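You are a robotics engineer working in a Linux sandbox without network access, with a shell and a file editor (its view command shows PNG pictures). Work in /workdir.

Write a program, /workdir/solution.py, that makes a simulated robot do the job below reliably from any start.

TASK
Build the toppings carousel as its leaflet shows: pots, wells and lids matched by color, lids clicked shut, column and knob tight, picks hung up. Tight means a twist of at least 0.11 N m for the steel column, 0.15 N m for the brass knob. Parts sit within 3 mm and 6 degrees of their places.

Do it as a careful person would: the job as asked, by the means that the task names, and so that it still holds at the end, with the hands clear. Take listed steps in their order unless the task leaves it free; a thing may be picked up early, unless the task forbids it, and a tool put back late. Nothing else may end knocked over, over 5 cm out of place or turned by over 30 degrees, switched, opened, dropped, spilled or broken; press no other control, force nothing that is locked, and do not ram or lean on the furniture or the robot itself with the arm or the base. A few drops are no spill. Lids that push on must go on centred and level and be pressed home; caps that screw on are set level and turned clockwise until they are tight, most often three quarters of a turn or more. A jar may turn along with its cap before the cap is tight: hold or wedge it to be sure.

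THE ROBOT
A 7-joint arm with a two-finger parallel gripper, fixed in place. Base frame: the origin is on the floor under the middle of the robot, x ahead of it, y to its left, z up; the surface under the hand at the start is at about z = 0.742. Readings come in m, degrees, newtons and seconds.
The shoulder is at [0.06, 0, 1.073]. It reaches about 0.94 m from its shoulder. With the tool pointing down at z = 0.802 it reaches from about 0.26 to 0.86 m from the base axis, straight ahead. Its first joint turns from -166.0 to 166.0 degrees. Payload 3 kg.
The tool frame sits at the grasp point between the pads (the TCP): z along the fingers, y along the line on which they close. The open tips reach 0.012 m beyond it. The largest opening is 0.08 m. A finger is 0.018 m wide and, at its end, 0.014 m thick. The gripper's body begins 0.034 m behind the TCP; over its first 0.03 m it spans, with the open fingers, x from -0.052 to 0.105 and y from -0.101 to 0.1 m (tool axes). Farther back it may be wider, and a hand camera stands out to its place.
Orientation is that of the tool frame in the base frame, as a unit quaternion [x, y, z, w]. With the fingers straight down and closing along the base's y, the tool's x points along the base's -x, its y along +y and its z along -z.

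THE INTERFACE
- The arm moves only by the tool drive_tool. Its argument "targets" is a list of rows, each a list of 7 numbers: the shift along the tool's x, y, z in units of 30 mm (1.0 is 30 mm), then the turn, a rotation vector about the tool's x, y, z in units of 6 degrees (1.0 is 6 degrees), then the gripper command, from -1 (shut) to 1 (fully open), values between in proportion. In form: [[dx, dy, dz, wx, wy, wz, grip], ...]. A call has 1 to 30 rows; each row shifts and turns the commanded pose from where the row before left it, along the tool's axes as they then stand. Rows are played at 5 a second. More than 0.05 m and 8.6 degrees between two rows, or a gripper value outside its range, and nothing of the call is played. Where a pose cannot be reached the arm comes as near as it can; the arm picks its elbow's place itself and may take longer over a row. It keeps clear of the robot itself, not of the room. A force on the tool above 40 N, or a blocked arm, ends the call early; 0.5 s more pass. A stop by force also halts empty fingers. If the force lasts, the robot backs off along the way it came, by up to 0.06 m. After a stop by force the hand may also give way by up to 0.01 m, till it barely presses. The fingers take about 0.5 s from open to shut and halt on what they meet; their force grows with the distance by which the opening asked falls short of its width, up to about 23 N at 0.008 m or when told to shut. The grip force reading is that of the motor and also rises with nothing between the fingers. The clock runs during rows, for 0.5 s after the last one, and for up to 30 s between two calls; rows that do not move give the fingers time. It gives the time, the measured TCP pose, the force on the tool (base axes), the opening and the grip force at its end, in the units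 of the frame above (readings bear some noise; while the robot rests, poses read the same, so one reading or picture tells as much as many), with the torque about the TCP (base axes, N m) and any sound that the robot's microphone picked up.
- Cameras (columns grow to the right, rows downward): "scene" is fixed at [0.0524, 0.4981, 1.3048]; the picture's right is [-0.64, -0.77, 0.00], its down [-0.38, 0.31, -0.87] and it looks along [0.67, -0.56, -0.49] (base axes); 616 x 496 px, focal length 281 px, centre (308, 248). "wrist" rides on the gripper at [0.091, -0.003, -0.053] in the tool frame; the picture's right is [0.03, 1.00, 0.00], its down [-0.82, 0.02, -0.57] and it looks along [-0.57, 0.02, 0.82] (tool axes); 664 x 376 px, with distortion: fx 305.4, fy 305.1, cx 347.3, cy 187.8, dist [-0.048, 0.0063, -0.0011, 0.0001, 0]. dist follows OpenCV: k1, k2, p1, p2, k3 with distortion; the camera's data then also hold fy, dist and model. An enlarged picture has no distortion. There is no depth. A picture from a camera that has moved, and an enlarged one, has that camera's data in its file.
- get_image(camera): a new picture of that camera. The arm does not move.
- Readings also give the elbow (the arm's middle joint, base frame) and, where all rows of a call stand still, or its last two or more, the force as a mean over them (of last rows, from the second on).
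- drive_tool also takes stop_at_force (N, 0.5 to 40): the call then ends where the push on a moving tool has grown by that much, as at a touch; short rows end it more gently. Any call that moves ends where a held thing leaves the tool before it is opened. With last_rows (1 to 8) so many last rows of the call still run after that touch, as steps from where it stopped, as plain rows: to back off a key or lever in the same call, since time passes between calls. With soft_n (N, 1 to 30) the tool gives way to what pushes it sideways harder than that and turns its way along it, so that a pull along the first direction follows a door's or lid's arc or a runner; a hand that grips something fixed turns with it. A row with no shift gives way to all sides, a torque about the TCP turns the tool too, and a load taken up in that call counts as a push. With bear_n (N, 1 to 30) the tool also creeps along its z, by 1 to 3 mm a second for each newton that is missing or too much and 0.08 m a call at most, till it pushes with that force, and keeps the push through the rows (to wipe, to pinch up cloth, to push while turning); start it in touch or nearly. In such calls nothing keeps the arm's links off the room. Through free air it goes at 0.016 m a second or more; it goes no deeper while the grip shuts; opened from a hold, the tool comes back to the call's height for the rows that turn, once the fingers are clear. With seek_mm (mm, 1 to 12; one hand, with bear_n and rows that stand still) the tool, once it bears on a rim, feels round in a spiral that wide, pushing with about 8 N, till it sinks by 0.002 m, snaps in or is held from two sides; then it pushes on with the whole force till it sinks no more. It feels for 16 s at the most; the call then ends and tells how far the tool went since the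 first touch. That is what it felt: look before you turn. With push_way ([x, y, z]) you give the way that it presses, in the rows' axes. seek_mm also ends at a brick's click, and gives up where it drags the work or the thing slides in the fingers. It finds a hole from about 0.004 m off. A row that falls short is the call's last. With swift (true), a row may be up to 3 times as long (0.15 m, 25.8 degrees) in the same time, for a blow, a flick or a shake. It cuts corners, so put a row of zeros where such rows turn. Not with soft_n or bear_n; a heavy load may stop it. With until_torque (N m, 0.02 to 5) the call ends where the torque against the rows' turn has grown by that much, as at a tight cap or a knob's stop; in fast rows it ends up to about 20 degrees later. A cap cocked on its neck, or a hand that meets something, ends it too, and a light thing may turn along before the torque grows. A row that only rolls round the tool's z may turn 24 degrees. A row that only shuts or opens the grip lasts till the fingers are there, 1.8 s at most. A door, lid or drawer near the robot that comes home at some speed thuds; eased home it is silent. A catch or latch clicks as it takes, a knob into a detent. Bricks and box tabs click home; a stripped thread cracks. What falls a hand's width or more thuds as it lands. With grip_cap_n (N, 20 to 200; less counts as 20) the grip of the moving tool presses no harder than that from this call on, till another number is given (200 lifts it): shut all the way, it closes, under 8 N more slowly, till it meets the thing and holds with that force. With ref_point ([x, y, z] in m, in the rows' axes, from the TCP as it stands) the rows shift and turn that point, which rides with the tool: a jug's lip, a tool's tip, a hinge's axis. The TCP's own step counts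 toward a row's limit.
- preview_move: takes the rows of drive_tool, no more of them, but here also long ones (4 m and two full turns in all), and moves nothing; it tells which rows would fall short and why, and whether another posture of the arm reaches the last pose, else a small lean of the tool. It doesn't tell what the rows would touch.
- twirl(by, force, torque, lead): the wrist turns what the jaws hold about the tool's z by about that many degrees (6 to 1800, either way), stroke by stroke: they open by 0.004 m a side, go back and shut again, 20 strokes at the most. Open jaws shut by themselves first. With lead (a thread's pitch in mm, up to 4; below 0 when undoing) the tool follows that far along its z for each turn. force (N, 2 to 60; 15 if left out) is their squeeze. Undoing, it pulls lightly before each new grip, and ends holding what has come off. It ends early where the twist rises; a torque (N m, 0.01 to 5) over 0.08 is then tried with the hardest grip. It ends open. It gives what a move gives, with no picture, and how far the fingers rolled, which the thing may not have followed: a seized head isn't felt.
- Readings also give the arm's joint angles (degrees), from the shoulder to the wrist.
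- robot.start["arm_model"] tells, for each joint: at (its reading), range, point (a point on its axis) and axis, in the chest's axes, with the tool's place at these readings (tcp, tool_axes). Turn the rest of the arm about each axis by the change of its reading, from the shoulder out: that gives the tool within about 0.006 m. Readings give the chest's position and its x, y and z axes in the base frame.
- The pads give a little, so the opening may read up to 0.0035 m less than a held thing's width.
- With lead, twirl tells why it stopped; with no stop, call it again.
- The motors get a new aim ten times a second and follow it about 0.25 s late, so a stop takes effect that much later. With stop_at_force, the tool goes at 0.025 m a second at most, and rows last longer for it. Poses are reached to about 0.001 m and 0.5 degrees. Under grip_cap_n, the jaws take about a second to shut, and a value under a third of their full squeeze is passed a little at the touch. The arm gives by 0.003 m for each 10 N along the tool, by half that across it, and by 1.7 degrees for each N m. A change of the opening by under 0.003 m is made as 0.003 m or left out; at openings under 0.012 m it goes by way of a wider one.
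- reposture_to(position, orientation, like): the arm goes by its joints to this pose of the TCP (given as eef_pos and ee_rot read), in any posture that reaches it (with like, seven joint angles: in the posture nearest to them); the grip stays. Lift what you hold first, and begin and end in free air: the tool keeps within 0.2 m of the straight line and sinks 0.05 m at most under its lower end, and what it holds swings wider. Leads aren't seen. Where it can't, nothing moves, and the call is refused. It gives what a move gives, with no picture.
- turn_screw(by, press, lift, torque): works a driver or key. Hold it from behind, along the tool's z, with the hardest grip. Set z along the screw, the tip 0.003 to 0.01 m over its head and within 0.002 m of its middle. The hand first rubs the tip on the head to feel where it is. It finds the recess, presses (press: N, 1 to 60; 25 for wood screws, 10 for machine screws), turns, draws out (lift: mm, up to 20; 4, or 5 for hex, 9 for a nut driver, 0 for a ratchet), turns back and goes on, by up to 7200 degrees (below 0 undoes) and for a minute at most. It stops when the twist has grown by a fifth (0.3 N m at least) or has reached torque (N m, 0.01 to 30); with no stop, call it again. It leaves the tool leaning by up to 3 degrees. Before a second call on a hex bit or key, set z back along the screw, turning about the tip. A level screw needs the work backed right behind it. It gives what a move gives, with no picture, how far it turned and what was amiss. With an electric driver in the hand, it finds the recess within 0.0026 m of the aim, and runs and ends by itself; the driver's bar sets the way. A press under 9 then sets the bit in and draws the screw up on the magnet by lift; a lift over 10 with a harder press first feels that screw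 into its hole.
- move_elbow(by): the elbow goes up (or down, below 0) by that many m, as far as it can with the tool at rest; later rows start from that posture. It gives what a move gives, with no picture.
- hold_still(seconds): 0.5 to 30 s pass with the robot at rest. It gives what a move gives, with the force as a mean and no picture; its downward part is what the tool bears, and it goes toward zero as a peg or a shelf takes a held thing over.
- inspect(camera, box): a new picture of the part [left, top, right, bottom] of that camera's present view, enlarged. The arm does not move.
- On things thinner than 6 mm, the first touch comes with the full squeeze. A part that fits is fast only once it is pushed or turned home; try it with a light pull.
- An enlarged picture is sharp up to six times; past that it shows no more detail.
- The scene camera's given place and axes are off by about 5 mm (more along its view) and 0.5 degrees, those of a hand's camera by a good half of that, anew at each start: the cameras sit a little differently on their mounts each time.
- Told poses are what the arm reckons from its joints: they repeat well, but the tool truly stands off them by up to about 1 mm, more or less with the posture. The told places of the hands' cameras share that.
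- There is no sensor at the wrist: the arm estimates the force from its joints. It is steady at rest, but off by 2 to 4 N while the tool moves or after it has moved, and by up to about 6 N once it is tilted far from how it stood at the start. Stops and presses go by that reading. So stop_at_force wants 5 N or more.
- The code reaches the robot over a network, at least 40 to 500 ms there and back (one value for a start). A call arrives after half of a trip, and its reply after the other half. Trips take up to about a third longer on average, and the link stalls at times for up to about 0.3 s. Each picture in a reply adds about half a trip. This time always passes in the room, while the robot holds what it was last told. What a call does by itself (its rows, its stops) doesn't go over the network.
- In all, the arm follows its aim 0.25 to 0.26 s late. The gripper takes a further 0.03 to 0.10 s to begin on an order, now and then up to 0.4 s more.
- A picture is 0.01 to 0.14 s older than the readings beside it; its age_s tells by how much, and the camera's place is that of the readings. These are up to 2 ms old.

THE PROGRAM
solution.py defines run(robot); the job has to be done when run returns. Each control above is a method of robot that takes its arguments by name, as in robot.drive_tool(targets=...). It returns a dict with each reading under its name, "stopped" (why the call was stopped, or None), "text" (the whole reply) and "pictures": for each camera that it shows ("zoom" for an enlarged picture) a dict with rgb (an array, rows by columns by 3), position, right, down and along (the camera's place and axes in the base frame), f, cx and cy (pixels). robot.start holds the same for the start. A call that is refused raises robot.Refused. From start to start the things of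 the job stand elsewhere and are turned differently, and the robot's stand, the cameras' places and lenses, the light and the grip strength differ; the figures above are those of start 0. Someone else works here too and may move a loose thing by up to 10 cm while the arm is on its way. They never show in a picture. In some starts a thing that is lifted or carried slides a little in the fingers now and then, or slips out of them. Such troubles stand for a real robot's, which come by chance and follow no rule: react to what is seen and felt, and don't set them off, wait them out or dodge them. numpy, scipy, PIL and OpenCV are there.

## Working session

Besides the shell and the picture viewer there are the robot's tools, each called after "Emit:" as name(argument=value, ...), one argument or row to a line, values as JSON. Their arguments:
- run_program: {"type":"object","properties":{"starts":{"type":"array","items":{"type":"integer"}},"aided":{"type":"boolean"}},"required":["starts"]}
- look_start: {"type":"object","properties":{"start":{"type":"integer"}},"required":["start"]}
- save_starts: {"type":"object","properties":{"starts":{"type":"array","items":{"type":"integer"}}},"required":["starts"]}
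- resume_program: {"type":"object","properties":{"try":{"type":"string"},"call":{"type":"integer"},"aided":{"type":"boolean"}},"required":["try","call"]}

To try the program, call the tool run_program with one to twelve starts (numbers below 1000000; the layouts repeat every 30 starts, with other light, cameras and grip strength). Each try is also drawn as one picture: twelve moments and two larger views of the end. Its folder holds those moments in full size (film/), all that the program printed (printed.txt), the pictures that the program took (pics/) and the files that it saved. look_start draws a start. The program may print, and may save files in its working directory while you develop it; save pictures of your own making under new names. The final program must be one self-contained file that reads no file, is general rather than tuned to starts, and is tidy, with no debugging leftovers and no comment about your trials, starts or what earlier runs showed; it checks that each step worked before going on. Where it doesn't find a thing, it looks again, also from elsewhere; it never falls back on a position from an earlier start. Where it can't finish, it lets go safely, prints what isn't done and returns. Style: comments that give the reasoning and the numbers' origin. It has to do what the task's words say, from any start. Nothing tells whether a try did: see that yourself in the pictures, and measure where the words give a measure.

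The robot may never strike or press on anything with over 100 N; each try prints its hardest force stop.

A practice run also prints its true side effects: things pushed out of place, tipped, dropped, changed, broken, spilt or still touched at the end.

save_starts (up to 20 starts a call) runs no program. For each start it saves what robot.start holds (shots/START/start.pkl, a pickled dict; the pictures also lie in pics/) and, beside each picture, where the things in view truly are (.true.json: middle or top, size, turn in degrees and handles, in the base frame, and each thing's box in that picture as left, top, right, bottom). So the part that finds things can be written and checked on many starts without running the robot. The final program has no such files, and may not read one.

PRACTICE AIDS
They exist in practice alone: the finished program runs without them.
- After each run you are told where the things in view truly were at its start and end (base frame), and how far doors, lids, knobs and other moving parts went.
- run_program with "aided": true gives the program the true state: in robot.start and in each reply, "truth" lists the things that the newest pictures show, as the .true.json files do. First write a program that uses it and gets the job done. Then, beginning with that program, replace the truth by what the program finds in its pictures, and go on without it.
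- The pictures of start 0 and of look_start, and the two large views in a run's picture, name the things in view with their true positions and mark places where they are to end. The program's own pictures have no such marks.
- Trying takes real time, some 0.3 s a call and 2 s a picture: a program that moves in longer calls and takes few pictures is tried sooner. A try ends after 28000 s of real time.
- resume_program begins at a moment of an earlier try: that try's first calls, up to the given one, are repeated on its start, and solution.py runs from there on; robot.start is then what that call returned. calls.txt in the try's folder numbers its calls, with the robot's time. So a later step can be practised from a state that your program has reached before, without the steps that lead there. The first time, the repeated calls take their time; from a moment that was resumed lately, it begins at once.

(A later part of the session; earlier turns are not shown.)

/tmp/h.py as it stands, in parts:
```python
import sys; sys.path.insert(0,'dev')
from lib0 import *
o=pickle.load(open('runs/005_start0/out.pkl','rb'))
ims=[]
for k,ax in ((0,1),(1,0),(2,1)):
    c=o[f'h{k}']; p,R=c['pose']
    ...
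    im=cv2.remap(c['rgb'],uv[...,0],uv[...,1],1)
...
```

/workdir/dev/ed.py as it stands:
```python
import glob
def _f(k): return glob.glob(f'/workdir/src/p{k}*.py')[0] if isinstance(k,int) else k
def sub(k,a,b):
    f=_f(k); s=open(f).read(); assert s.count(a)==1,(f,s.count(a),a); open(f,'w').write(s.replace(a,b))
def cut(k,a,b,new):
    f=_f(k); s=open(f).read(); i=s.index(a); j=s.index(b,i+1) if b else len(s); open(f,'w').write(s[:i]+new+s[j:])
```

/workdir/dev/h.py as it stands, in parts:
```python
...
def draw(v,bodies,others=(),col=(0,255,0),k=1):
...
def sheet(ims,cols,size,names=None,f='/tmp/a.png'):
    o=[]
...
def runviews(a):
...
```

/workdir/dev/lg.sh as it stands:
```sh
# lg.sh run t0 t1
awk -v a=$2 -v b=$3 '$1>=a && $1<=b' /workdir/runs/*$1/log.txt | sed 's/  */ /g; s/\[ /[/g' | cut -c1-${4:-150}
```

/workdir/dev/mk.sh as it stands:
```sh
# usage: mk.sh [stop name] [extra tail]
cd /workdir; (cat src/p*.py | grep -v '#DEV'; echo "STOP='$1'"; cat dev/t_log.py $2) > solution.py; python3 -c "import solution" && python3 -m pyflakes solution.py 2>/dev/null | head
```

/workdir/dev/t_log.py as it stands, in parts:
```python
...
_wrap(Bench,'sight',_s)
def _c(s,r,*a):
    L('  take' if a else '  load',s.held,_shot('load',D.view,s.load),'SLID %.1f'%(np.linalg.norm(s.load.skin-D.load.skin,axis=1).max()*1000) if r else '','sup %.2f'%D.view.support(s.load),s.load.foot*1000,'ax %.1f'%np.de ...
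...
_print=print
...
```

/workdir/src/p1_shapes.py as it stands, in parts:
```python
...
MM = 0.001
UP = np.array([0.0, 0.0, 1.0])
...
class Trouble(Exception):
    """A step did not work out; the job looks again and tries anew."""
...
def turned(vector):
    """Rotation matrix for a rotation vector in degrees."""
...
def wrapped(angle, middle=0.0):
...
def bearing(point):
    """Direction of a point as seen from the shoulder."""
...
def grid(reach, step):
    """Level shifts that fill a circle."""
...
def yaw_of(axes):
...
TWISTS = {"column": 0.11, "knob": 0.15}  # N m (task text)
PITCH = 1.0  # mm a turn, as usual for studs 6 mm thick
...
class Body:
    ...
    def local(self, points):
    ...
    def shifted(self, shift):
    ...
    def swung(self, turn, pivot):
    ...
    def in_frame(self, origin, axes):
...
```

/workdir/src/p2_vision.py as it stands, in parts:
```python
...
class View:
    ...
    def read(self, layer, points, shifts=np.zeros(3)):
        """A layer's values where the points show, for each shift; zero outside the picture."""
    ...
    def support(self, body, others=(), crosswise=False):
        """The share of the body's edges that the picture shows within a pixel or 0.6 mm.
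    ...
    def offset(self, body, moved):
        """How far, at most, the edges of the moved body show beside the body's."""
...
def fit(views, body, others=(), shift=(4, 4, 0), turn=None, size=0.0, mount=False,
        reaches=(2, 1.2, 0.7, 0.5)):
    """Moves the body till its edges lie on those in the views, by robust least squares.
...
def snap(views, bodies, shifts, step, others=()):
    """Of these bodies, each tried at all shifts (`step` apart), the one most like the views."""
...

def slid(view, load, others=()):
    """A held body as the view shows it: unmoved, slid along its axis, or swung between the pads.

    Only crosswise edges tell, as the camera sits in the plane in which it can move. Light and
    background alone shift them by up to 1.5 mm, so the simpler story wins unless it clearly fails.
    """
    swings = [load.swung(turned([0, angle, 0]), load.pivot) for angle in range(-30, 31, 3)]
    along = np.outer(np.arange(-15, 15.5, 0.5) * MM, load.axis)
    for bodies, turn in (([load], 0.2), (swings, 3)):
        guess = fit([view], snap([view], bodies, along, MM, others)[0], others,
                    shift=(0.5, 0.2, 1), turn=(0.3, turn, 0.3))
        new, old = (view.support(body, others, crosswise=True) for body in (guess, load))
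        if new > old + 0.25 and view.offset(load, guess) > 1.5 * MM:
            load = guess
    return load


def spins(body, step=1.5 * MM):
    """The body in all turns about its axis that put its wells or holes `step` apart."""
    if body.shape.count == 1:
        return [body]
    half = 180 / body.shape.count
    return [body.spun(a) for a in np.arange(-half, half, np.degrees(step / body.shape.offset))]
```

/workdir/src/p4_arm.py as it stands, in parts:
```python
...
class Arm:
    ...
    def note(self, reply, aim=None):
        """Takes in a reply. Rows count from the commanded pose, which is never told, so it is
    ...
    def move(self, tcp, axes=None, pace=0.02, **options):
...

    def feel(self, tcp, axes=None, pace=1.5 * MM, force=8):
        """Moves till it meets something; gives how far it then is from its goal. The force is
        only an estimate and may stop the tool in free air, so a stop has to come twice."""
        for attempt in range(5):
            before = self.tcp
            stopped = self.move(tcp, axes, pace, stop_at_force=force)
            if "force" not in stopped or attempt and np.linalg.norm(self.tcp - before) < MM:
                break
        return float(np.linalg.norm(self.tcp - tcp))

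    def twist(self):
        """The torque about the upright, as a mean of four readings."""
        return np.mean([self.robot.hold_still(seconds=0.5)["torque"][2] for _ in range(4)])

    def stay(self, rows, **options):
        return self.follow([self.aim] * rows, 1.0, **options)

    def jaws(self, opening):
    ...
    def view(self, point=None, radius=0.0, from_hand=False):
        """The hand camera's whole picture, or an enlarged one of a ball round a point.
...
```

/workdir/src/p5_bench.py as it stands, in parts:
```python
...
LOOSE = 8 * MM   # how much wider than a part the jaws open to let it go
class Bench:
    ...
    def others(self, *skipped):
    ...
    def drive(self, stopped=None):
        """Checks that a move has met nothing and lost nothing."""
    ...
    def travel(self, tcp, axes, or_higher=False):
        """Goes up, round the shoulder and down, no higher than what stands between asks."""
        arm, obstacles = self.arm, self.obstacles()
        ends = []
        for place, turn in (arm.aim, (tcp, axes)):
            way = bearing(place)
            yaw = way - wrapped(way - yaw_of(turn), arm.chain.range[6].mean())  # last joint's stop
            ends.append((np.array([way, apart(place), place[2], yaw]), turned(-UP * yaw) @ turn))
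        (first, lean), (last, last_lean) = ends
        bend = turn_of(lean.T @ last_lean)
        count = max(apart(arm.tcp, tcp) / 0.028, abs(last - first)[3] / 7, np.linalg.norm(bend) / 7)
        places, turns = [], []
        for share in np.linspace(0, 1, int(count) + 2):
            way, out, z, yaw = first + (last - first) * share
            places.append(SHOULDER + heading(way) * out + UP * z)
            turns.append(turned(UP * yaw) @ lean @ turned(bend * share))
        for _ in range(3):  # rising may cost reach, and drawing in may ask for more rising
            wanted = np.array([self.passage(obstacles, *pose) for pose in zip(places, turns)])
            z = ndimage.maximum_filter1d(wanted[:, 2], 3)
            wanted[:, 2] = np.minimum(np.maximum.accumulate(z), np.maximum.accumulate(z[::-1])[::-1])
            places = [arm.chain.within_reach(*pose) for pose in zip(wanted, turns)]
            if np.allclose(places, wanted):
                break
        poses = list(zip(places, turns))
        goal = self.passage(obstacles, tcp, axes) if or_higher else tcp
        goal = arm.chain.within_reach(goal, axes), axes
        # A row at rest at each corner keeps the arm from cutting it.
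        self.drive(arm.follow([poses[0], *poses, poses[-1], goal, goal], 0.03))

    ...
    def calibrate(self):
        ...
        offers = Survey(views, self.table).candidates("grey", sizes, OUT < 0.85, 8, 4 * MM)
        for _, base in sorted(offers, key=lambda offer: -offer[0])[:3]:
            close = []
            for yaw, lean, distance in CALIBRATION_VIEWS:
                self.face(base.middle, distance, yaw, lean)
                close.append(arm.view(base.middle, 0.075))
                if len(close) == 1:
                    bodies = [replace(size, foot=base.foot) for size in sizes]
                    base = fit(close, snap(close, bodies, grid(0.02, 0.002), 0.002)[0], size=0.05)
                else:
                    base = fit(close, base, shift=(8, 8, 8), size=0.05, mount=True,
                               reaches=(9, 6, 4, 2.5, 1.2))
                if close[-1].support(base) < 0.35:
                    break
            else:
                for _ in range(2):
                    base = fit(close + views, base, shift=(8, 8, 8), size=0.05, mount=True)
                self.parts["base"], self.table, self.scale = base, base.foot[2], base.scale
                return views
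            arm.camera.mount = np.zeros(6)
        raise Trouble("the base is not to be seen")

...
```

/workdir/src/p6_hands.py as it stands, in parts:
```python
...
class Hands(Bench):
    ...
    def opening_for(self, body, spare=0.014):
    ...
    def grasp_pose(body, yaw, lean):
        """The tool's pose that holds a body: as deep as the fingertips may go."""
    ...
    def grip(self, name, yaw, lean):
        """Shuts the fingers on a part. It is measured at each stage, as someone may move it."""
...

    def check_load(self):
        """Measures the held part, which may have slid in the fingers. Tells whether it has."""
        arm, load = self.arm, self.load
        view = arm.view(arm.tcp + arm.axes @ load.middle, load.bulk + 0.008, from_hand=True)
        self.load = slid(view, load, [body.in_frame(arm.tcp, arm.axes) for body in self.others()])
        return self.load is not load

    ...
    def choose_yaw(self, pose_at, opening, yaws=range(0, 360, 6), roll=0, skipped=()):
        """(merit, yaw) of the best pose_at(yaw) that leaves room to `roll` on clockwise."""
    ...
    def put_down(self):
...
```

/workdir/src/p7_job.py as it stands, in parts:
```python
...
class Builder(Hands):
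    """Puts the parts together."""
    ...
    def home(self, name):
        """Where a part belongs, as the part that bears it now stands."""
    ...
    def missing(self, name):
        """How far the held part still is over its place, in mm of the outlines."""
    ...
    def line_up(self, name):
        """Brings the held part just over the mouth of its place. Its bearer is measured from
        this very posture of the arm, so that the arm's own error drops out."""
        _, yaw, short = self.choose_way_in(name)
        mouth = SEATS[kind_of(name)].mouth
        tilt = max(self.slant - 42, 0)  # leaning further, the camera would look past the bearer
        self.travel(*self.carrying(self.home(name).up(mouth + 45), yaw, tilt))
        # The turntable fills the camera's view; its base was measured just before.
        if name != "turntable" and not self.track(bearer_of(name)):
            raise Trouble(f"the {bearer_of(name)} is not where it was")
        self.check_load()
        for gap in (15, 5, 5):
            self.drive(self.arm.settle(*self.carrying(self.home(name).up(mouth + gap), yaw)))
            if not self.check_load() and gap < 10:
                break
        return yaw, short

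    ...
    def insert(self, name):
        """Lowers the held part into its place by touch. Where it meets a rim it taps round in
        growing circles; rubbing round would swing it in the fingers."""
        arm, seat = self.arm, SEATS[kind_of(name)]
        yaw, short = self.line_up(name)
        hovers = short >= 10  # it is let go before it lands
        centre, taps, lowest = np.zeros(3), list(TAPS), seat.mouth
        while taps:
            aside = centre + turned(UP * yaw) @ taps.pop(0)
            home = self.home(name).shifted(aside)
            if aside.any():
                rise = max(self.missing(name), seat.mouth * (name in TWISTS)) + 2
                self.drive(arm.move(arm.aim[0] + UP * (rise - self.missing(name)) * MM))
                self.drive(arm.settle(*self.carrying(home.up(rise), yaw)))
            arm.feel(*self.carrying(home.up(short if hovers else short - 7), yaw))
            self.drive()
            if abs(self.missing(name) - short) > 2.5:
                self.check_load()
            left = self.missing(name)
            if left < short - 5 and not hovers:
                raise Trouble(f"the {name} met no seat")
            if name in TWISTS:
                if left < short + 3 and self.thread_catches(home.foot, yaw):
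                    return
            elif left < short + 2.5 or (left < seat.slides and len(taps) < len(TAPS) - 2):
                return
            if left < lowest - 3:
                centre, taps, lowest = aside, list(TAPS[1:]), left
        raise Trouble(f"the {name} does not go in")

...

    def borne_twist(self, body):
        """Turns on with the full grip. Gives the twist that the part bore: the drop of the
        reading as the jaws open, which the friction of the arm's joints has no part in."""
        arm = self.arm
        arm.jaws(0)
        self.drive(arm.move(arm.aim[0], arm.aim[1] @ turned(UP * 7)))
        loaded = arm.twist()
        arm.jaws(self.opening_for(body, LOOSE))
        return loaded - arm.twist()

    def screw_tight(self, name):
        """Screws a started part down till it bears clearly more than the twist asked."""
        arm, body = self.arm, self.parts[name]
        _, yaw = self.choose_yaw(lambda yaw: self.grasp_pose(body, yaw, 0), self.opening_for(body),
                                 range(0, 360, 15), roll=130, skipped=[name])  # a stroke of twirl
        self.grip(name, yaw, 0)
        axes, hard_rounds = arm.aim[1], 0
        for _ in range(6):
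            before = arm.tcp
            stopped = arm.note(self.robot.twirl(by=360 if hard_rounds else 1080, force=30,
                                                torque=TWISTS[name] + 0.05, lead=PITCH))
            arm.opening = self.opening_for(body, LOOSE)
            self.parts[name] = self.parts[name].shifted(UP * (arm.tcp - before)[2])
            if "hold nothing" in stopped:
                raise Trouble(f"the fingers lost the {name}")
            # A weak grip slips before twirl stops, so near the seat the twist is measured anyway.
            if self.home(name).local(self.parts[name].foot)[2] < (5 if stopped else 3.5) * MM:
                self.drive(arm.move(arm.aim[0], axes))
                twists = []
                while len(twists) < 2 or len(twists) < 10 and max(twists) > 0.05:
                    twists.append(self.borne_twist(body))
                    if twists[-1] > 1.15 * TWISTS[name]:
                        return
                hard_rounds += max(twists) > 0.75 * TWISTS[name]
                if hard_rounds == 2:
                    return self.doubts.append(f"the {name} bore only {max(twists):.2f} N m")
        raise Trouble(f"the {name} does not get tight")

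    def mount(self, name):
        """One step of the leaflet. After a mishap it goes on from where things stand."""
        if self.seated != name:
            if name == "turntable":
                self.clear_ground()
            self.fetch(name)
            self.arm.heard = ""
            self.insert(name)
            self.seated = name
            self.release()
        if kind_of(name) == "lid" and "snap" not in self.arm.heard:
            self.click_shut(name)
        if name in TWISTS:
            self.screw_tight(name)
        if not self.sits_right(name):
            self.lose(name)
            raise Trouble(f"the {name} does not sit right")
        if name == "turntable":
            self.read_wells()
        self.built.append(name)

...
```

View /tmp/a.png

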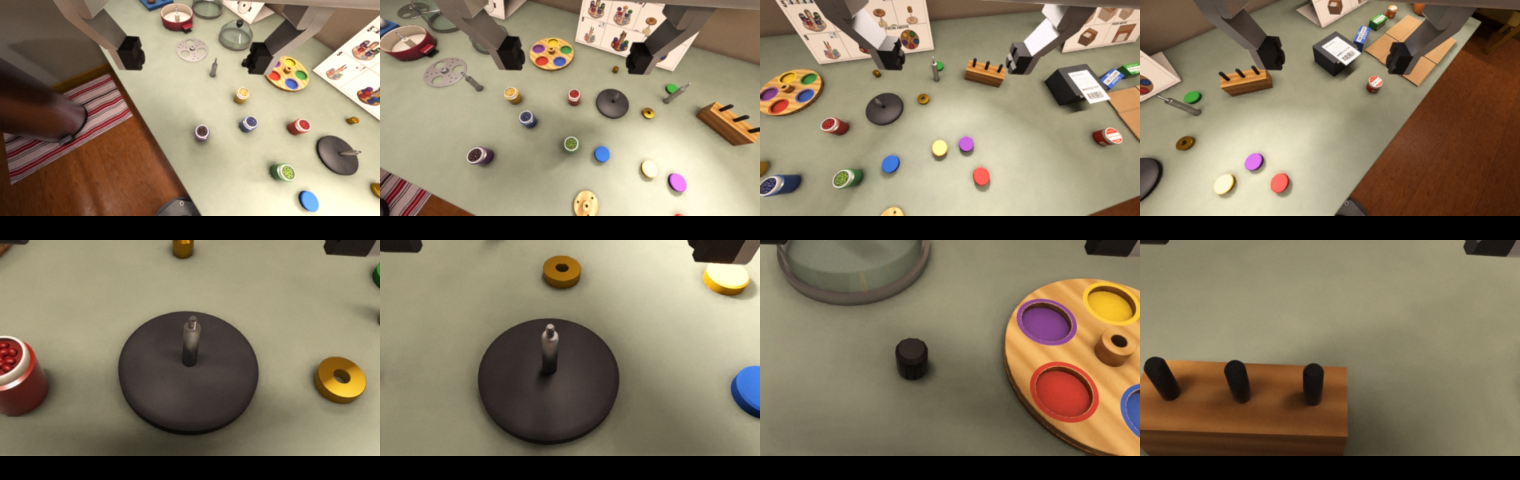

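```bash
cd /workdir && grep -n -E 'twirl|NOTE T|sight (knob|turntable|base|column)|DONE (col|knob|hanger)' runs/023_start105/log.txt | sed 's/  */ /g; s/sup.*tilt/tilt/' | cut -d: -f2- | awk '$1>190 && $1<520 || $1>1100' | cut -c1-130 | awk '/NOTE/{printf "%s ",$3; next}{print}' | head -50; bash dev/lg.sh 023_start95 715 745 140; bash dev/lg.sh 023_start95 1500 1535 140
```

```text
 198 sight base #17 tilt 0/0.0 yaw -74.0
 198 sight turntable #18 tilt 0/0.0 yaw 1.0
 211 sight column #19 tilt 0/0.0 yaw 59.0
 216 sight column #20 tilt 0/0.0 yaw 59.0
 227 sight base #22 tilt 0/0.0 yaw -74.0
 252 sight column #26 tilt 0/0.0 yaw 35.0
 255 sight column #27 tilt 0/0.0 yaw 35.0
 319 c144 twirl [564. 205.1 870.4] w27.7 F [ 0.3 -0.5 2.7] 1070.0
T-0.02 T0.07 T-0.03 T0.03 T0.00 T-0.02 T-0.11 T-0.14 T0.01 T-0.02  476 c256 twirl [564.3 205.4 870.2] w26.6 F [ 1.1 -0.9 1.4] the twist at the wrist rose to the torque asked for 232.0
T0.04 T0.03  514 c280 twirl [564.4 205.7 870.6] w26.6 F [ 1.1 -0.6 2.8] the twist at the wrist rose to the torque asked for 1.0
1106 sight column #123 tilt 0/0.0 yaw 75.0
1124 sight turntable #127 tilt 0/0.0 yaw 3.0
1124 DONE hanger call 715 j [ 20 -7 -3 132 0 54 -61]
1133 sight knob #129 tilt 0/0.0 yaw 6.0
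1138 sight knob #130 tilt 0/0.0 yaw 6.0
1164 sight knob #133 tilt 0/0.0 yaw 127.0
1168 sight knob #134 tilt 0/0.0 yaw 127.0
1205 sight knob #140 tilt 0/0.3 yaw 102.0
1210 sight knob #141 tilt 0/0.3 yaw 102.0
1273 c771 twirl [564.4 205.5 906.6] w34.5 F [ 1.9 -2.4 2.3] 1070.0
T-0.02 T-0.00 1360 c795 twirl [563.2 204.8 904.5] w34.2 F [0.6 0.2 1.9] the twist at the wrist rose to the torque asked for 766.0
T0.07 T0.05 T0.06 T0.15 T0.03 T0.09 T0.11 T0.11 T0.01 T0.07 1497 c907 twirl [563.4 205.5 905. ] w32.9 F [1.9 0.5 2.6] the twist at the wrist rose to the torque asked for 2.0
T0.11 T0.02 T0.01 T0.16 T0.07 T0.12 T0.12 T0.08 T-0.01 T0.11 1628 sight turntable #142 tilt 0/0.0 yaw 2.0
1628 sight knob #143 tilt 0/0.0 yaw 50.0
1628 DONE knob call 1021 j [ 47 -8 -18 130 -3 57 41]
1673 sight turntable #151 tilt 0/0.0 yaw 2.0
1718 sight turntable #160 tilt 0/0.0 yaw 2.0
1765 sight turntable #169 tilt 0/0.0 yaw 2.0
1769 sight turntable #171 tilt 0/0.0 yaw 2.0
1772 sight turntable #173 tilt 0/0.0 yaw 2.0
1775 sight turntable #175 tilt 0/0.0 yaw 2.0
1779 sight turntable #177 tilt 0/0.0 yaw 2.0
1782 sight turntable #179 tilt 0/0.0 yaw 2.0
1786 sight turntable #181 tilt 0/0.0 yaw 2.0
1789 sight turntable #183 tilt 0/0.0 yaw 2.0
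 715 c421 8 [705. 63.7 848.6] w45.8 F [-0.5 1.4 1.3] touch 
 715 missing 14.3 off [2.1 0.8]
 715 load blue lid #98 sup 0.37 [-1.5 -0.4 22.3] ax 8.1 err[-1.3 -0.3 -6.1] tilt 22/2.0 yaw 7.0
 721 c428 8 [702.9 62.7 849.4] w45.8 F [-0.6 2. 2.6] touch 
 723 c429 8 [703. 63. 849.7] w45.8 F [-1.4 1.1 2. ] touch 
 723 missing 15.4 off [-0.5 0.2]
 723 load blue lid #99 sup 0.39 [-1.5 -0.4 22.3] ax 8.1 err[-1.6 -0.3 -6. ] tilt 23/0.4 yaw 6.0
 729 c436 8 [704. 63.4 850.6] w45.8 F [-2.3 2.4 2.9] touch 
 730 c437 8 [704. 62.1 850.1] w45.8 F [-5. 1.2 1.2] touch 
 732 c438 8 [704.3 62. 850.6] w45.8 F [-5.1 -0.7 2.8] touch 
 732 missing 16.3 off [0.8 -1.1]
 732 load blue lid #100 sup 0.37 [-1.5 -0.4 22.3] ax 8.1 err[-1.2 -0.3 -6.1] tilt 22/0.8 yaw 6.0
 738 c445 8 [704. 64.2 850.6] w45.8 F [-3.8 -1.2 2.4] touch 
 739 c446 8 [704.6 64.7 849.6] w45.8 F [-3.1 0.4 2.6] touch 
 741 c447 8 [704.9 64.4 848.9] w45.8 F [-2.6 -0.3 3.3] touch 
 741 missing 14.6 off [2.1 1.4]
 741 load blue lid #101 sup 0.39 [-1.5 -0.4 22.3] ax 8.1 err[-1.3 0.3 -6.8] tilt 22/1.7 yaw 6.0
1503 load second pick #186 sup 0.62 [12.1 -0.6 73.1] ax -8.8 err[1.5 -0.8 -0.6] tilt 3/0.2 yaw 43.0
1505 c909 8 [714.3 145.4 962.9] w12.8 F [1.8 1.1 2.3] touch 
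1507 c910 8 [714.4 145.4 962.9] w12.8 F [2.3 1.3 2.4] touch 
1507 missing 50.3 off [0.9 -0.4]
1507 load second pick #187 sup 0.45 [12.1 -0.6 73.1] ax -8.8 err[1.8 -0.8 -0.6] tilt 3/0.2 yaw 43.0
1511 c915 8 [714.7 144.1 962.9] w12.8 F [2.8 1. 2.3] touch 
1513 c916 8 [714.8 144.1 962.9] w12.8 F [2.1 1.6 2.3] touch 
1513 missing 50.3 off [-0.7 -0.2]
1513 load second pick #188 sup 0.48 [12.1 -0.6 73.1] ax -8.8 err[2.2 -1.3 -0.6] tilt 4/0.1 yaw 43.0
1519 c923 8 [714.8 145.3 962.8] w12.8 F [1.5 2.3 2.3] touch 
1521 c924 8 [714.8 145.4 962.8] w12.8 F [1.4 2.3 2.1] touch 
1521 missing 50.2 off [0.5 -0.6]
1521 load second pick #189 sup 0.63 [12.1 -0.6 73.1] ax -8.8 err[1.5 -1.1 -0.7] tilt 4/0.1 yaw 44.0
1527 c931 8 [714. 143.9 962.9] w12.8 F [0.7 2.8 2.9] touch 
1529 c932 8 [714.1 144. 962.9] w12.8 F [0.9 2.4 3.4] touch 
1529 missing 50.3 off [-0.4 -0.1]
1529 load second pick #190 sup 0.49 [12.1 -0.6 73.1] ax -8.8 err[2.4 -0.8 -0.6] tilt 3/0.5 yaw 44.0
1534 c937 8 [715. 144.9 962.8] w12.8 F [1.5 1.2 2.5] touch 
1535 c938 8 [715.1 145.1 962.8] w12.8 F [1.5 1.3 2.7] touch 
1535 missing 50.2 off [0.2 -0.6]
1535 load second pick #191 sup 0.54 [12.1 -0.6 73.1] ax -8.8 err[2.1 -1.5 -0.7] tilt 4/0.2 yaw 44.0
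```

```bash
cd /workdir && cat > /tmp/tail.py <<'E'
RUN,STATE='023_start105',14
SABOTAGE={}
def _build(b):
    arm,r=b.arm,b.robot
    def yaws():
        t=r.get_image(camera='scene')['truth']; return [(x['name'][-6:],x['yaw']) for x in t if x['name'] in('brass knob','steel column','carousel base')]
    def rd(n,s=.5): return np.array([r.hold_still(seconds=s)['torque'][2] for _ in range(n)])
    arm.opening=.033
    _print(yaws(),np.round(arm.joints)); arm.move(arm.aim[0],arm.aim[1]@turned(-UP*(arm.joints[6]+40)))
    for s in(.5,4): x=rd(16,s); _print('rest',s,'%.3f sd %.3f'%(x.mean(),x.std()))
    for turn in(7,7,7,20,20,7):
        arm.jaws(0); arm.move(arm.aim[0],arm.aim[1]@turned(UP*turn)); g=(arm.width,arm.reply['gripper_force'],arm.reply['torque'][2]); x=rd(40); arm.jaws(.033); y=rd(30)
        _print(turn,g,'loaded',np.round((x.reshape(4,-1).mean(1)-y.mean())*1000),'free %.3f'%y.mean(),yaws())
Builder.build=_build
E
bash dev/mk.sh "" "dev/t_res.py /tmp/tail.py"
```

```text
(no output)
```

Emit:
resume_program(
  try="023_start105",
  call=795,
  aided=true,
)

```text
start 105: the program ran to its end; ended at 1967 s after 482 calls; force stops 0; side effects: none; picture: runs/024_start105/film.png
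truly, at the start (base frame, m): carousel base middle [0.564, 0.206, 0.769], turned -74.0 degrees; brass ring middle [0.604, -0.099, 0.741], turned 159.0 degrees; bamboo turntable middle [0.737, 0.538, 0.751], turned 4.0 degrees; pick hanger middle [0.564, 0.051, 0.743], turned -163.0 degrees; red topping pot middle [0.579, 0.409, 0.759], turned -138.0 degrees; blue topping pot middle [0.545, 0.486, 0.759], turned 6.0 degrees; green topping pot middle [0.428, 0.408, 0.759], turned 148.0 degrees; yellow topping pot middle [0.403, 0.328, 0.759], turned 171.0 degrees; purple topping pot middle [0.522, 0.36, 0.759], turned -57.0 degrees; fruit pick middle [0.679, -0.053, 0.782], turned 31.0 degrees; fruit pick middle [0.688, -0.095, 0.782], turned 104.0 degrees; fruit pick middle [0.697, -0.137, 0.782], turned 65.0 degrees; steel column middle [0.708, 0.063, 0.788], turned 59.0 degrees; brass knob middle [0.67, 0.247, 0.747], turned 6.0 degrees; red pot lid middle [0.75, 0.128, 0.742], turned 161.0 degrees; blue pot lid middle [0.466, -0.09, 0.742], turned 3.0 degrees
truly, at the end (base frame, m): bamboo turntable middle [0.566, 0.204, 0.777], turned 2.0 degrees; pick hanger middle [0.565, 0.205, 0.882], turned -140.0 degrees; red topping pot middle [0.567, 0.147, 0.792], turned -161.0 degrees; blue topping pot middle [0.62, 0.188, 0.792], turned 153.0 degrees; green topping pot middle [0.597, 0.252, 0.792], turned -39.0 degrees; yellow topping pot middle [0.529, 0.249, 0.792], turned 121.0 degrees; purple topping pot middle [0.511, 0.184, 0.792], turned -11.0 degrees; fruit pick middle [0.679, -0.053, 0.782], turned 31.0 degrees; fruit pick middle [0.688, -0.095, 0.782], turned 104.0 degrees; fruit pick middle [0.697, -0.137, 0.782], turned 65.0 degrees; steel column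 middle [0.565, 0.205, 0.846], turned 74.0 degrees; brass knob middle [0.565, 0.205, 0.901], turned 52.0 degrees; red pot lid middle [0.567, 0.147, 0.814], turned 161.0 degrees; blue pot lid middle [0.62, 0.188, 0.814], turned 97.0 degrees; green pot lid middle [0.597, 0.252, 0.814], turned 78.0 degrees; yellow pot lid middle [0.529, 0.249, 0.814], turned -50.0 degrees
[('l base', -74.0), ('column', 80.0), ('s knob', 57.0)] [ 40.  14. -18. 129.   6.  38. -27.]
rest 0.5 0.312 sd 0.010
rest 4 0.317 sd 0.008
7 (0.0214, 27.1, 0.31) loaded [60. 37. 12. -2.] free 0.223 [('l base', -74.0), ('column', 80.0), ('s knob', 57.0)]
7 (0.0212, 26.9, 0.2) loaded [-171. -190. -203. -210.] free 0.311 [('l base', -74.0), ('column', 79.0), ('s knob', 57.0)]
7 (0.021, 27.0, 0.41) loaded [83. 52. 36. 25.] free 0.196 [('l base', -74.0), ('column', 75.0), ('s knob', 52.0)]
20 (0.0213, 26.7, 0.38) loaded [55. 21.  7.  5.] free 0.196 [('l base', -74.0), ('column', 74.0), ('s knob', 52.0)]
20 (0.0213, 27.2, 0.17) loaded [-13. -36. -50. -43.] free 0.141 [('l base', -74.0), ('column', 75.0), ('s knob', 52.0)]
7 (0.0209, 27.0, 0.39) loaded [113.  54.  39.  33.] free 0.150 [('l base', -74.0), ('column', 74.0), ('s knob', 52.0)]
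1967 >>> Not done: ring, turntable, column, red pot, blue pot, green pot, yellow pot, purp
```

```bash
cd /workdir && python3 - <<'E'
exec(open('/workdir/dev/ed.py').read())
cut(4,'    def twist(self)','    def stay(','')
cut(7,'    def borne_twist','    def mount(','''    def borne_twist(self, body):
        """Turns on with the full grip. Gives the twist that the part bore: the drop of the
        reading as the jaws open. It is read at once, since the pads creep."""
        arm = self.arm
        arm.jaws(0)
        self.drive(arm.roll(8))
        loaded = arm.reply["torque"][2]
        arm.jaws(self.opening_for(body, LOOSE))
        return loaded - arm.reply["torque"][2]

    def screw_tight(self, name):
        """Screws a started part down till it has borne clearly more than the twist asked. That
        has to show three times, as the friction of the wrist can feign it once."""
        arm, body, asked = self.arm, self.parts[name], TWISTS[name]
        _, yaw = self.choose_yaw(lambda yaw: self.grasp_pose(body, yaw, 0), self.opening_for(body),
                                 range(0, 360, 15), roll=130, skipped=[name])  # a stroke of twirl
        self.grip(name, yaw, 0)
        borne = [0.0] * 3
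        for _ in range(7):
            before = arm.tcp
            stopped = arm.note(self.robot.twirl(by=360 if borne[-2] > asked / 2 else 1080, force=30,
                                                torque=asked + 0.05, lead=PITCH))
            self.parts[name] = self.parts[name].shifted(UP * (arm.tcp - before)[2])
            arm.jaws(self.opening_for(body, LOOSE))
            if "hold nothing" in stopped:
                raise Trouble(f"the fingers lost the {name}")
            if arm.joints[6] > -20:  # back from the wrist's stop, along the last stroke
                self.drive(arm.roll(-100))
            # A weak grip slips before twirl stops, so near the seat the twist is measured anyway.
            if self.home(name).local(self.parts[name].foot)[2] < (5 if stopped else 3.5) * MM:
                twists = []
                while len(twists) < 3 or len(twists) < 10 and np.mean(twists) > 0.03:
                    twists.append(self.borne_twist(body))
                    borne = sorted(borne + twists[-1:])
                    if borne[-3] > 1.15 * asked:
                        return
        if borne[-3] < 0.75 * asked:
            raise Trouble(f"the {name} does not get tight")
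        if borne[-3] < asked:
            self.doubts.append(f"the {name} bore only {borne[-3]:.2f} N m")

''')
sub(4,'''    def feel(self''','''    def roll(self, angle):
        """Turns the tool about its own axis, clockwise as seen from behind."""
        return self.move(self.aim[0], self.aim[1] @ turned(UP * angle))

    def feel(self''')
sub(5,'''        for place, turn in (arm.aim, (tcp, axes)):
            way = bearing(place)
            yaw = way - wrapped(way - yaw_of(turn), arm.chain.range[6].mean())  # last joint's stop
''','''        for place, turn, roll in ((*arm.aim, arm.joints[6]), (tcp, axes, arm.chain.range[6].mean())):
            way = bearing(place)
            yaw = way - wrapped(way - yaw_of(turn), roll)  # the last joint can't go all round
''')
sub(5,'''                    base = fit(close, snap(close, bodies, grid(0.02, 0.002), 0.002)[0], size=0.05)
                else:
''','''                    base = fit(close, snap(close, bodies, grid(0.02, 0.002), 0.002)[0], size=0.05)
                else:
                    if len(close) == 2:  # one view can't tell near and small from far and large
                        eye = close[0].eye
                        bodies = [replace(base, foot=eye + k * (base.foot - eye), scale=k * base.scale)
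                                  for k in np.arange(0.86, 1.15, 0.01)]
                        base = snap(close[1:], bodies, grid(0.008, 0.002), 0.002)[0]
''')
E
for f in runs/02[3]_*/log.txt runs/018*/log.txt; do awk -v n=${f:5:12} '/ load | take /{if(/SLID/){print n,$0; print "      prev",p}; p=$0}' $f; done | sed 's/  */ /g; s/_start//; s/ yaw.*//; s/\[ /[/g; s/load //' | awk '/prev/{ $2="";$3=""; sub(/.*sup/,"<- sup"); sub(/err.*/,""); print; next}{printf "%s ",$0}' | cut -c1-165
```

```text
023101 772 green lid #110 SLID 17.0 sup 0.45 [-1.6 -0.1 23.6] ax 6.5  <- sup 0.80 [2.2 -0.2 15.3] ax -15.3
023101 823 yellow lid #118 SLID 5.0 sup 0.88 [1.6 -0.3 18.9] ax -11.0  <- sup 0.92 [2.3 -0.3 15.5] ax -15.2 sc 0.995
023104 263 turntable #24 SLID 1.3 sup 0.83 [4.7 0.4 27.5] ax -12.0 err[-0.1 0.9 0.3] tilt 0/0.1 <- sup 0.50 [5.3 0.1 28.3] ax -11.9 
023104 266 turntable #25 SLID 0.9 sup 0.83 [5.2 -0. 27.9] ax -12.0 err[0.3 1. 0.7] tilt 0/0.1 <- sup 0.83 [4.7 0.4 27.5] ax -12.0 
023104 801 purple pot #81 SLID 1.3 sup 0.87 [7.8 -0. 34.7] ax -13.9 err[-0.3 -0.5 -0.5] tilt 0/0.9 <- sup 0.89 [8.4 -0.3 33.9] ax -14.8 sc 0.987
023107 584 red pot #54 SLID 2.9 sup 0.84 [9.2 -0.2 31.6] ax -15.1 err[-2.3 0.5 2.7] tilt 0/0.1 <- sup 0.86 [8.3 -0.2 34.3] ax -14.9 sc 0.981
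023107 588 red pot #55 SLID 2.5 sup 0.83 [8.3 -0.2 33.9] ax -14.9 err[-0.3 0.1 1.1] tilt 0/0.0 <- sup 0.84 [9.2 -0.2 31.6] ax -15.1 
023107 808 red lid #99 SLID 3.3 sup 0.81 [3.5 0.2 18. ] ax -14.7 err[-0.8 0.3 1.3] tilt 2/0.5 <- sup 0.90 [2.4 -0. 15.1] ax -15.1 sc 0.990
023107 1167 knob #154 SLID 1.2 sup 0.49 [0.2 -0.4 14. ] ax 0.0 err[-0.4 1.8 1. ] tilt 1/0.1 <- sup 0.79 [0.4 -0.1 15.2] ax 0.0 
023107 1172 knob #155 SLID 1.7 sup 0.89 [-0.2 -0.2 15.6] ax 0.1 err[0.7 -0. 0.3] tilt 0/0.3 <- sup 0.49 [0.2 -0.4 14. ] ax 0.0 
02395/ 125 ring #8 SLID 2.9 sup 0.85 [2. -0.4 13. ] ax -6.7 err[-2. -0.1 0.6] tilt 7/6.9 <- sup 0.69 [0.8 -0.2 13.2] ax 0.1 
02395/ 463 blue pot #47 SLID 1.1 sup 0.75 [8.2 -0.4 35.7] ax -14.9 err[-0.6 0.4 0.1] tilt 1/0.3 <- sup 0.82 [8.1 -0.3 34.6] ax -14.9 sc 0.984
02395/ 468 blue pot #48 SLID 1.3 sup 0.81 [8.5 -0.4 34.5] ax -14.9 err[-0.8 -0.3 0.4] tilt 0/0.3 <- sup 0.75 [8.2 -0.4 35.7] ax -14.9 
02395/ 546 yellow pot #65 SLID 4.7 sup 0.72 [7.1 -0.1 33.3] ax -10.9 err[-1.5 -0.2 1.3] tilt 0/4.1 <- sup 0.56 [10.8 0. 34.2] ax -15.0 sc 0.998
02395/ 550 yellow pot #66 SLID 3.4 sup 0.85 [7. -0.1 35.1] ax -13.1 err[-0.2 0.2 0.4] tilt 4/2.4 <- sup 0.72 [7.1 -0.1 33.3] ax -10.9 
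02395/ 689 blue lid #94 SLID 16.8 sup 0.43 [-1.5 -0.4 22.3] ax 8.1 err[1.3 -0.3 -6.6] tilt 0/23.1 <- sup 0.81 [2.4 -0.4 14.9] ax -14.9 
02395/ 1498 second pick #185 SLID 4.4 sup 0.71 [12.1 -0.6 73.1] ax -8.8 err[1.9 0. -0.4] tilt 0/3.4 <- sup 0.76 [16.4 -0.2 72.5] ax -12.4 
02396/ 175 turntable #17 SLID 3.9 sup 0.89 [4.6 0.2 28.3] ax -12.3 err[1.3 0.3 -0.2] tilt 0/0.4 <- sup 0.48 [4.6 0.3 28.4] ax -12.2 sc 1.005
02396/ 216 column #26 SLID 2.4 sup 0.88 [0.5 -0.3 78.7] ax 0.0 err[-0.9 -0. 2.1] tilt 0/0.2 <- sup 0.89 [0.3 0.2 81. ] ax 0.1 sc 0.993
02398/ 151 ring #9 SLID 2.0 sup 0.89 [1.1 -0.4 13.1] ax -4.7 err[-2.3 -0.7 0.1] tilt 4/4.6 <- sup 0.68 [0.5 -0.3 13.6] ax -0.2 
02398/ 185 ring #15 SLID 1.9 sup 0.91 [1.7 -0.3 12.3] ax -7.7 err[-2.3 -0.6 0.4] tilt 2/3.5 <- sup 0.78 [1.1 -0.4 13.1] ax -4.7 
02398/ 333 column #40 SLID 2.5 sup 0.88 [-0.9 -0.2 77.4] ax 0.3 err[0.2 -0.5 -1.5] tilt 0/0.2 <- sup 0.77 [-0.2 -0.2 75.1] ax 0.2 sc 1.005
01864/ 193 turntable #18 SLID 1.3 sup 0.84 [9.1 -0.1 27.8] ax -22.0 err[-0.9 1.2 -0.1] tilt 0/0.2 <- sup 0.70 [9.8 -0.4 27.7] ax -21.8 
01876/ 195 turntable #20 SLID 8.8 sup 0.53 [12.9 0.1 25.2] ax -35.9 err[-0.5 -0.3 -0.1] tilt 3/5.7 <- sup 0.62 [10.9 0.2 26.6] ax -30.2 
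01880/ 125 ring #8 SLID 2.3 sup 0.88 [1.2 -0.5 13.8] ax -5.9 err[-1.6 0. 0.7] tilt 6/6.0 <- sup 0.88 [-0. -0.4 13.9] ax -0.0 
01880/ 834 purple lid #127 SLID 2.9 sup 0.70 [2.7 -0.3 15.7] ax -20.0  <- sup 0.87 [1.6 -0.2 15.1] ax -15.0
01880/ 1236 third pick #175 SLID 5.5 sup 0.87 [5.2 -0.1 66.1] ax -5.6 err[-0.7 0.3 -0.1] tilt 0/5.6 <- sup 0.87 [-0.3 -0.1 66.4] ax -0.3 
01880/ 1278 third pick #184 SLID 3.6 sup 0.79 [8.6 -0.2 64.8] ax -8.6 err[-1.9 0.4 0.2] tilt 5/2.9 <- sup 0.73 [5.2 -0.1 66.1] ax -5.6 
01880/ 1284 third pick #185 SLID 6.6 sup 0.86 [2.2 0. 66.4] ax -2.8 err[1.5 0.2 -1.1] tilt 8/5.9 <- sup 0.79 [8.6 -0.2 64.8] ax -8.6 
01887/ 126 ring #8 SLID 4.6 sup 0.84 [2.3 0.1 12. ] ax -11.0 err[-2.7 1. -0.8] tilt 11/11.1 <- sup 0.90 [0.5 0.1 13. ] ax -0.2 
01887/ 178 turntable #18 SLID 2.8 sup 0.74 [13.5 -0. 28.8] ax -30.1 err[-1.1 2. -1.3] tilt 0/0.2 <- sup 0.74 [12.2 0.3 26.6] ax -30.0 sc 0.984
01887/ 194 turntable #21 SLID 4.8 sup 0.75 [15. -0.1 28. ] ax -33.2 err[-2.3 1.3 -1.5] tilt 3/3.2 <- sup 0.77 [13.5 -0. 28.8] ax -30.1 
01887/ 550 yellow pot #71 SLID 10.3 sup 0.77 [10.1 0.4 41.7] ax -14.9 err[-1.8 0.5 -0.4] tilt 0/0.5 <- sup 0.88 [7.9 0.2 31.7] ax -15.1 sc 0.970
01887/ 552 yellow pot #72 SLID 1.0 sup 0.90 [9.8 0.5 42.3] ax -13.7 err[-1.5 0.6 0.2] tilt 0/1.5 <- sup 0.77 [10.1 0.4 41.7] ax -14.9 
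01888/ 640 yellow pot #77 SLID 1.2 sup 0.77 [9.1 0. 35.2] ax -15.0 err[-0.5 -0. 0.7] tilt 0/0.2 <- sup 0.84 [9. 0.2 36.3] ax -15.0 sc 0.988
01888/ 646 yellow pot #78 SLID 1.3 sup 0.80 [8.5 0.2 35.9] ax -13.3 err[-1. 0.5 0.5] tilt 0/1.7 <- sup 0.77 [9.1 0. 35.2] ax -15.0 
```

```bash
cd /workdir && python3 - <<'E'
exec(open('/workdir/dev/h.py').read())
ims=[];names=[]
for run,ns in(('023_start95',(94,185)),('023_start101',(110,118))):
    V={v.n:v for v in runviews(run)}
    for n in ns:
        prev=[V[k] for k in range(n-1,0,-1) if V[k].tag=='load'][0]
        ims+=[draw(prev,[prev.body]),draw(V[n],[prev.body])]; names+=[f'{run} {prev.n}',f'{n} old pose cross {V[n].support(prev.body,crosswise=True):.2f} new {V[n].support(V[n].body,crosswise=True):.2f}']
sheet(ims,4,(380,250),names)
E
cat dev/t_slid.py | head -30; bash dev/lg.sh 023_start98 135 185 130 | grep -v touch
```

```text
exec(open('/workdir/dev/h.py').read())
import re,collections
R=collections.defaultdict(list); rng=np.random.default_rng(0)
for r in sys.argv[1:]:
    log=open(sorted(glob.glob(f'/workdir/runs/*{r}/log.txt'))[-1]).read().split('\n'); takes=set(); clean=set()
    for l in log:
        if ' take ' in l: takes.add(int(re.search(r'#(\d+)',l)[1])); ok=True
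        elif ' missing ' in l or '>>>' in l: ok=False
        elif ' load ' in l and ok: clean.add(int(re.search(r'#(\d+)',l)[1]))
    for v in runviews(r):
        if v.n in takes: load=v.body
        if v.n not in clean: continue
        for tag,dz,a in (('same',0,0),('z3',3,0),('z8',8,0),('t8',0,rng.choice([-8,8])),('t15z4',4,rng.choice([-15,15]))):
            if tag!='same' and load.kind in('pot','lid') and v.n%4: continue
            p=load.shifted(load.axis*dz*MM); p=p.swung(turned([0,a,0]),p.pivot)
            e=np.linalg.norm(slid(v,p).foot-load.foot)*1e3; R[load.kind,tag].append(e)
            if tag=='same' and e>.01: print('false',r,v.n,load.kind,'%.1f'%e)
for k in sorted({k[0] for k in R}): print('%-9s'%k,*['%s %d/%d (%.1f)'%(t,(np.array(R[k,t])<2).sum(),len(R[k,t]),np.median(R[k,t])) for t in('same','z3','z8','t8','t15z4')])
 135 load ring #6 sup 0.88 [0.5 -0.3 13.6] ax -0.2 err[-2. -0.8 0.6] tilt 0/0.1 yaw 72.0
 139 load ring #7 sup 0.88 [0.5 -0.3 13.6] ax -0.2 err[-2. -0.3 0.2] tilt 0/0.4 yaw 73.0
 144 missing 44.3 off [0.1 0.2]
 144 load ring #8 sup 0.68 [0.5 -0.3 13.6] ax -0.2 err[-2.1 -0.3 -0.1] tilt 4/0.3 yaw 74.0
 151 missing 42.9 off [-0.8 0.4]
 151 load ring #9 SLID 2.0 sup 0.89 [1.1 -0.4 13.1] ax -4.7 err[-2.3 -0.7 0.1] tilt 4/4.6 yaw 74.0
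 157 missing 44.8 off [0.9 -0.2]
 157 load ring #10 sup 0.88 [1.1 -0.4 13.1] ax -4.7 err[-2.2 -0.1 0.4] tilt 1/0.6 yaw 74.0
 162 missing 44.6 off [-0.3 0.6]
 162 load ring #11 sup 0.86 [1.1 -0.4 13.1] ax -4.7 err[-1.6 -0.4 0.2] tilt 0/0.0 yaw 74.0
 167 missing 44.1 off [-0.1 -0.7]
 167 load ring #12 sup 0.79 [1.1 -0.4 13.1] ax -4.7 err[-1.8 -0.3 -0.2] tilt 1/0.0 yaw 74.0
 175 missing 44.3 off [0.2 0.7]
 175 load ring #13 sup 0.79 [1.1 -0.4 13.1] ax -4.7 err[-2.5 -0.6 -0.1] tilt 1/0.2 yaw 74.0
 180 missing 44.1 off [-0.2 -1.2]
 180 load ring #14 sup 0.78 [1.1 -0.4 13.1] ax -4.7 err[-1.9 -0.8 -0.2] tilt 1/0.2 yaw 74.0
 185 missing 43.9 off [1.6 0. ]
 185 load ring #15 SLID 1.9 sup 0.91 [1.7 -0.3 12.3] ax -7.7 err[-2.3 -0.6 0.4] tilt 2/3.5 yaw 75.0
```

View /tmp/a.png

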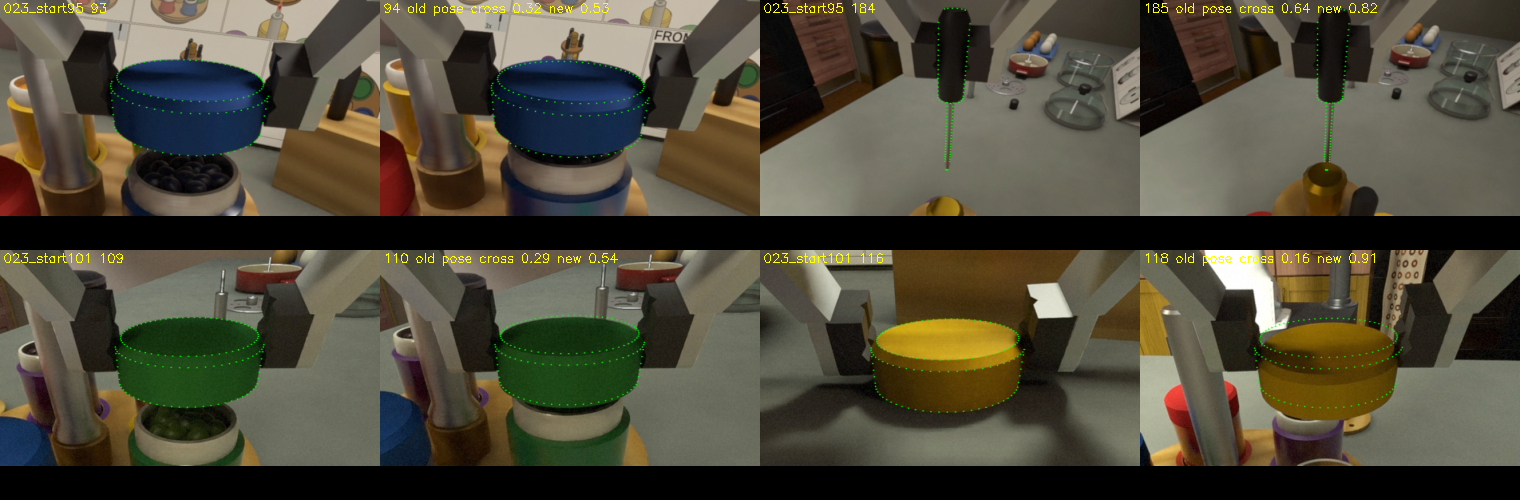

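```bash
cd /workdir && python3 - <<'E'
exec(open('/workdir/dev/ed.py').read())
cut(2,'def slid(','def spins(','''def slid(view, load, others, pushed):
    """A held body as the view shows it: unmoved, slid along its axis or, if something has
    pushed it, swung between the pads.

    Only crosswise edges tell, as the camera sits in the plane in which it can move. Light and
    background alone shift them by up to 1.5 mm, so the simpler story wins unless it clearly fails.
    """
    swings = [load.swung(turned([0, angle, 0]), load.pivot) for angle in range(-30, 31, 3)]
    along = np.outer(np.arange(-15, 15.5, 0.5) * MM, load.axis)
    best = view.support(load, others, crosswise=True)
    for bodies, turn in (([load], 0.2), (swings, 3))[:1 + pushed]:
        guess = fit([view], snap([view], bodies, along, MM, others)[0], others,
                    shift=(0.5, 0.2, 1), turn=(0.3, turn, 0.3))
        support = view.support(guess, others, crosswise=True)
        if support > best + 0.25 and view.offset(load, guess) > 1.5 * MM:
            load = guess
        best = max(best, support)
    return load


''')
sub(6,'''    def check_load(self):''','''    def check_load(self, pushed=False):''')
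sub(6,'''        self.load = slid(view, load, [body.in_frame(arm.tcp, arm.axes) for body in self.others()])
''','''        others = [body.in_frame(arm.tcp, arm.axes) for body in self.others()]
        self.load = slid(view, load, others, pushed)
''')
sub(7,'''            if abs(self.missing(name) - short) > 2.5:
                self.check_load()''','''            if abs(self.missing(name) - short) > 2.5:
                self.check_load(pushed=True)''')
sub(7,'''            self.check_load()
            self.put_down()''','''            self.check_load(pushed=True)
            self.put_down()''')
sub('dev/t_log.py','def _c(s,r,*a):','def _c(s,r,*a,**k):')
E
for f in runs/023*/log.txt; do echo -n "${f:14:4} "; grep -h ' cal ' $f | sed 's/  */ /g; s/tilt.*//' | tr '\n' ' '; grep -E ' load .*(pot|lid|ring|knob)' $f | grep -o 'err\[[^]]*' | cut -c5- | awk '{a+=$1;b+=$2;c+=$3;n++}END{if(n)printf "load %.1f %.1f %.1f",a/n,b/n,c/n}';  grep -E ' sight (base|.* pot|column|hanger).* d1' $f | grep -v NONE| grep -o 'err\[[^]]*' | cut -c5- | awk '{a+=$1;b+=$2;n++}END{if(n)printf " near %.1f %.1f",a/n,b/n}'; echo; done
```

```text
101/  48 cal [ 2.7 -2.7 -0.1 -0.2 0.2 -0. ] table 0.7459 scale 1.005 err[-0.3 -0.6 1.1]  load -0.9 -0.0 1.8 near -1.1 0.1
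102/  51 cal [ 1.1 -1.5 -2.1 0. -0.2 -0.4] table 0.7356 scale 1.046 err[ 0.5 -0.2 0.2]  load -0.9 0.2 -0.1 near -0.5 0.3
103/ 
104/  55 cal [-2.8 -0.2 2.7 -0.3 0.1 -0.1] table 0.7426 scale 1.023 err[0.1 0.7 0.4]  load -0.7 -0.0 0.2 near -0.8 -0.1
105/  51 cal [-1.5 1.4 -0.1 -0.1 -0.4 -0.2] table 0.7366 scale 0.953 err[0. 0.1 0.9]  load -1.0 -0.0 0.9 near -0.9 0.0
107/  49 cal [ 2.8 -1.7 7.9 0. -0.4 0. ] table 0.7369 scale 1.034 err[-0.3 -0. 1. ]  load -0.5 0.2 0.9 near -0.8 0.1
108/  52 cal [ 0.6 -0.8 3.9 -0.1 -0.2 0.4] table 0.7472 scale 1.047 err[ 0.4 -0.6 0.9]  load -1.1 -0.0 1.0 near -1.2 -0.1
91/l  47 cal [-1.5 -0.7 -1.2 0.3 -0.2 0.2] table 0.7488 scale 0.967 err[-0.1 -0.3 -0.4]  load -0.8 -0.1 0.3 near -0.1 -0.1
92/l  49 cal [-1.2 0.8 0.4 -0.1 0.2 0.1] table 0.7359 scale 1.042 err[-0.7 -0.1 0.4]  load -1.3 0.1 0.9 near -1.2 0.3
95/l  46 cal [ 0.5 -2.7 -1. -0.2 0.1 0.1] table 0.7327 scale 1.028 err[-0.4 0. 0.7]  load -1.2 -0.2 -2.0 near -0.9 -0.2
96/l  44 cal [ 2.7 -2.7 1.6 0. -0.3 0.1] table 0.7393 scale 1.025 err[-0.5 -0. 0.2]  load 0.4 0.2 0.0 near -0.4 -0.1
98/l  53 cal [-2.3 -2.7 2.5 -0. 0. -0. ] table 0.7388 scale 0.953 err[0.3 0.5 0.2]  load -2.0 -0.5 0.2 near 0.1 -0.5
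```

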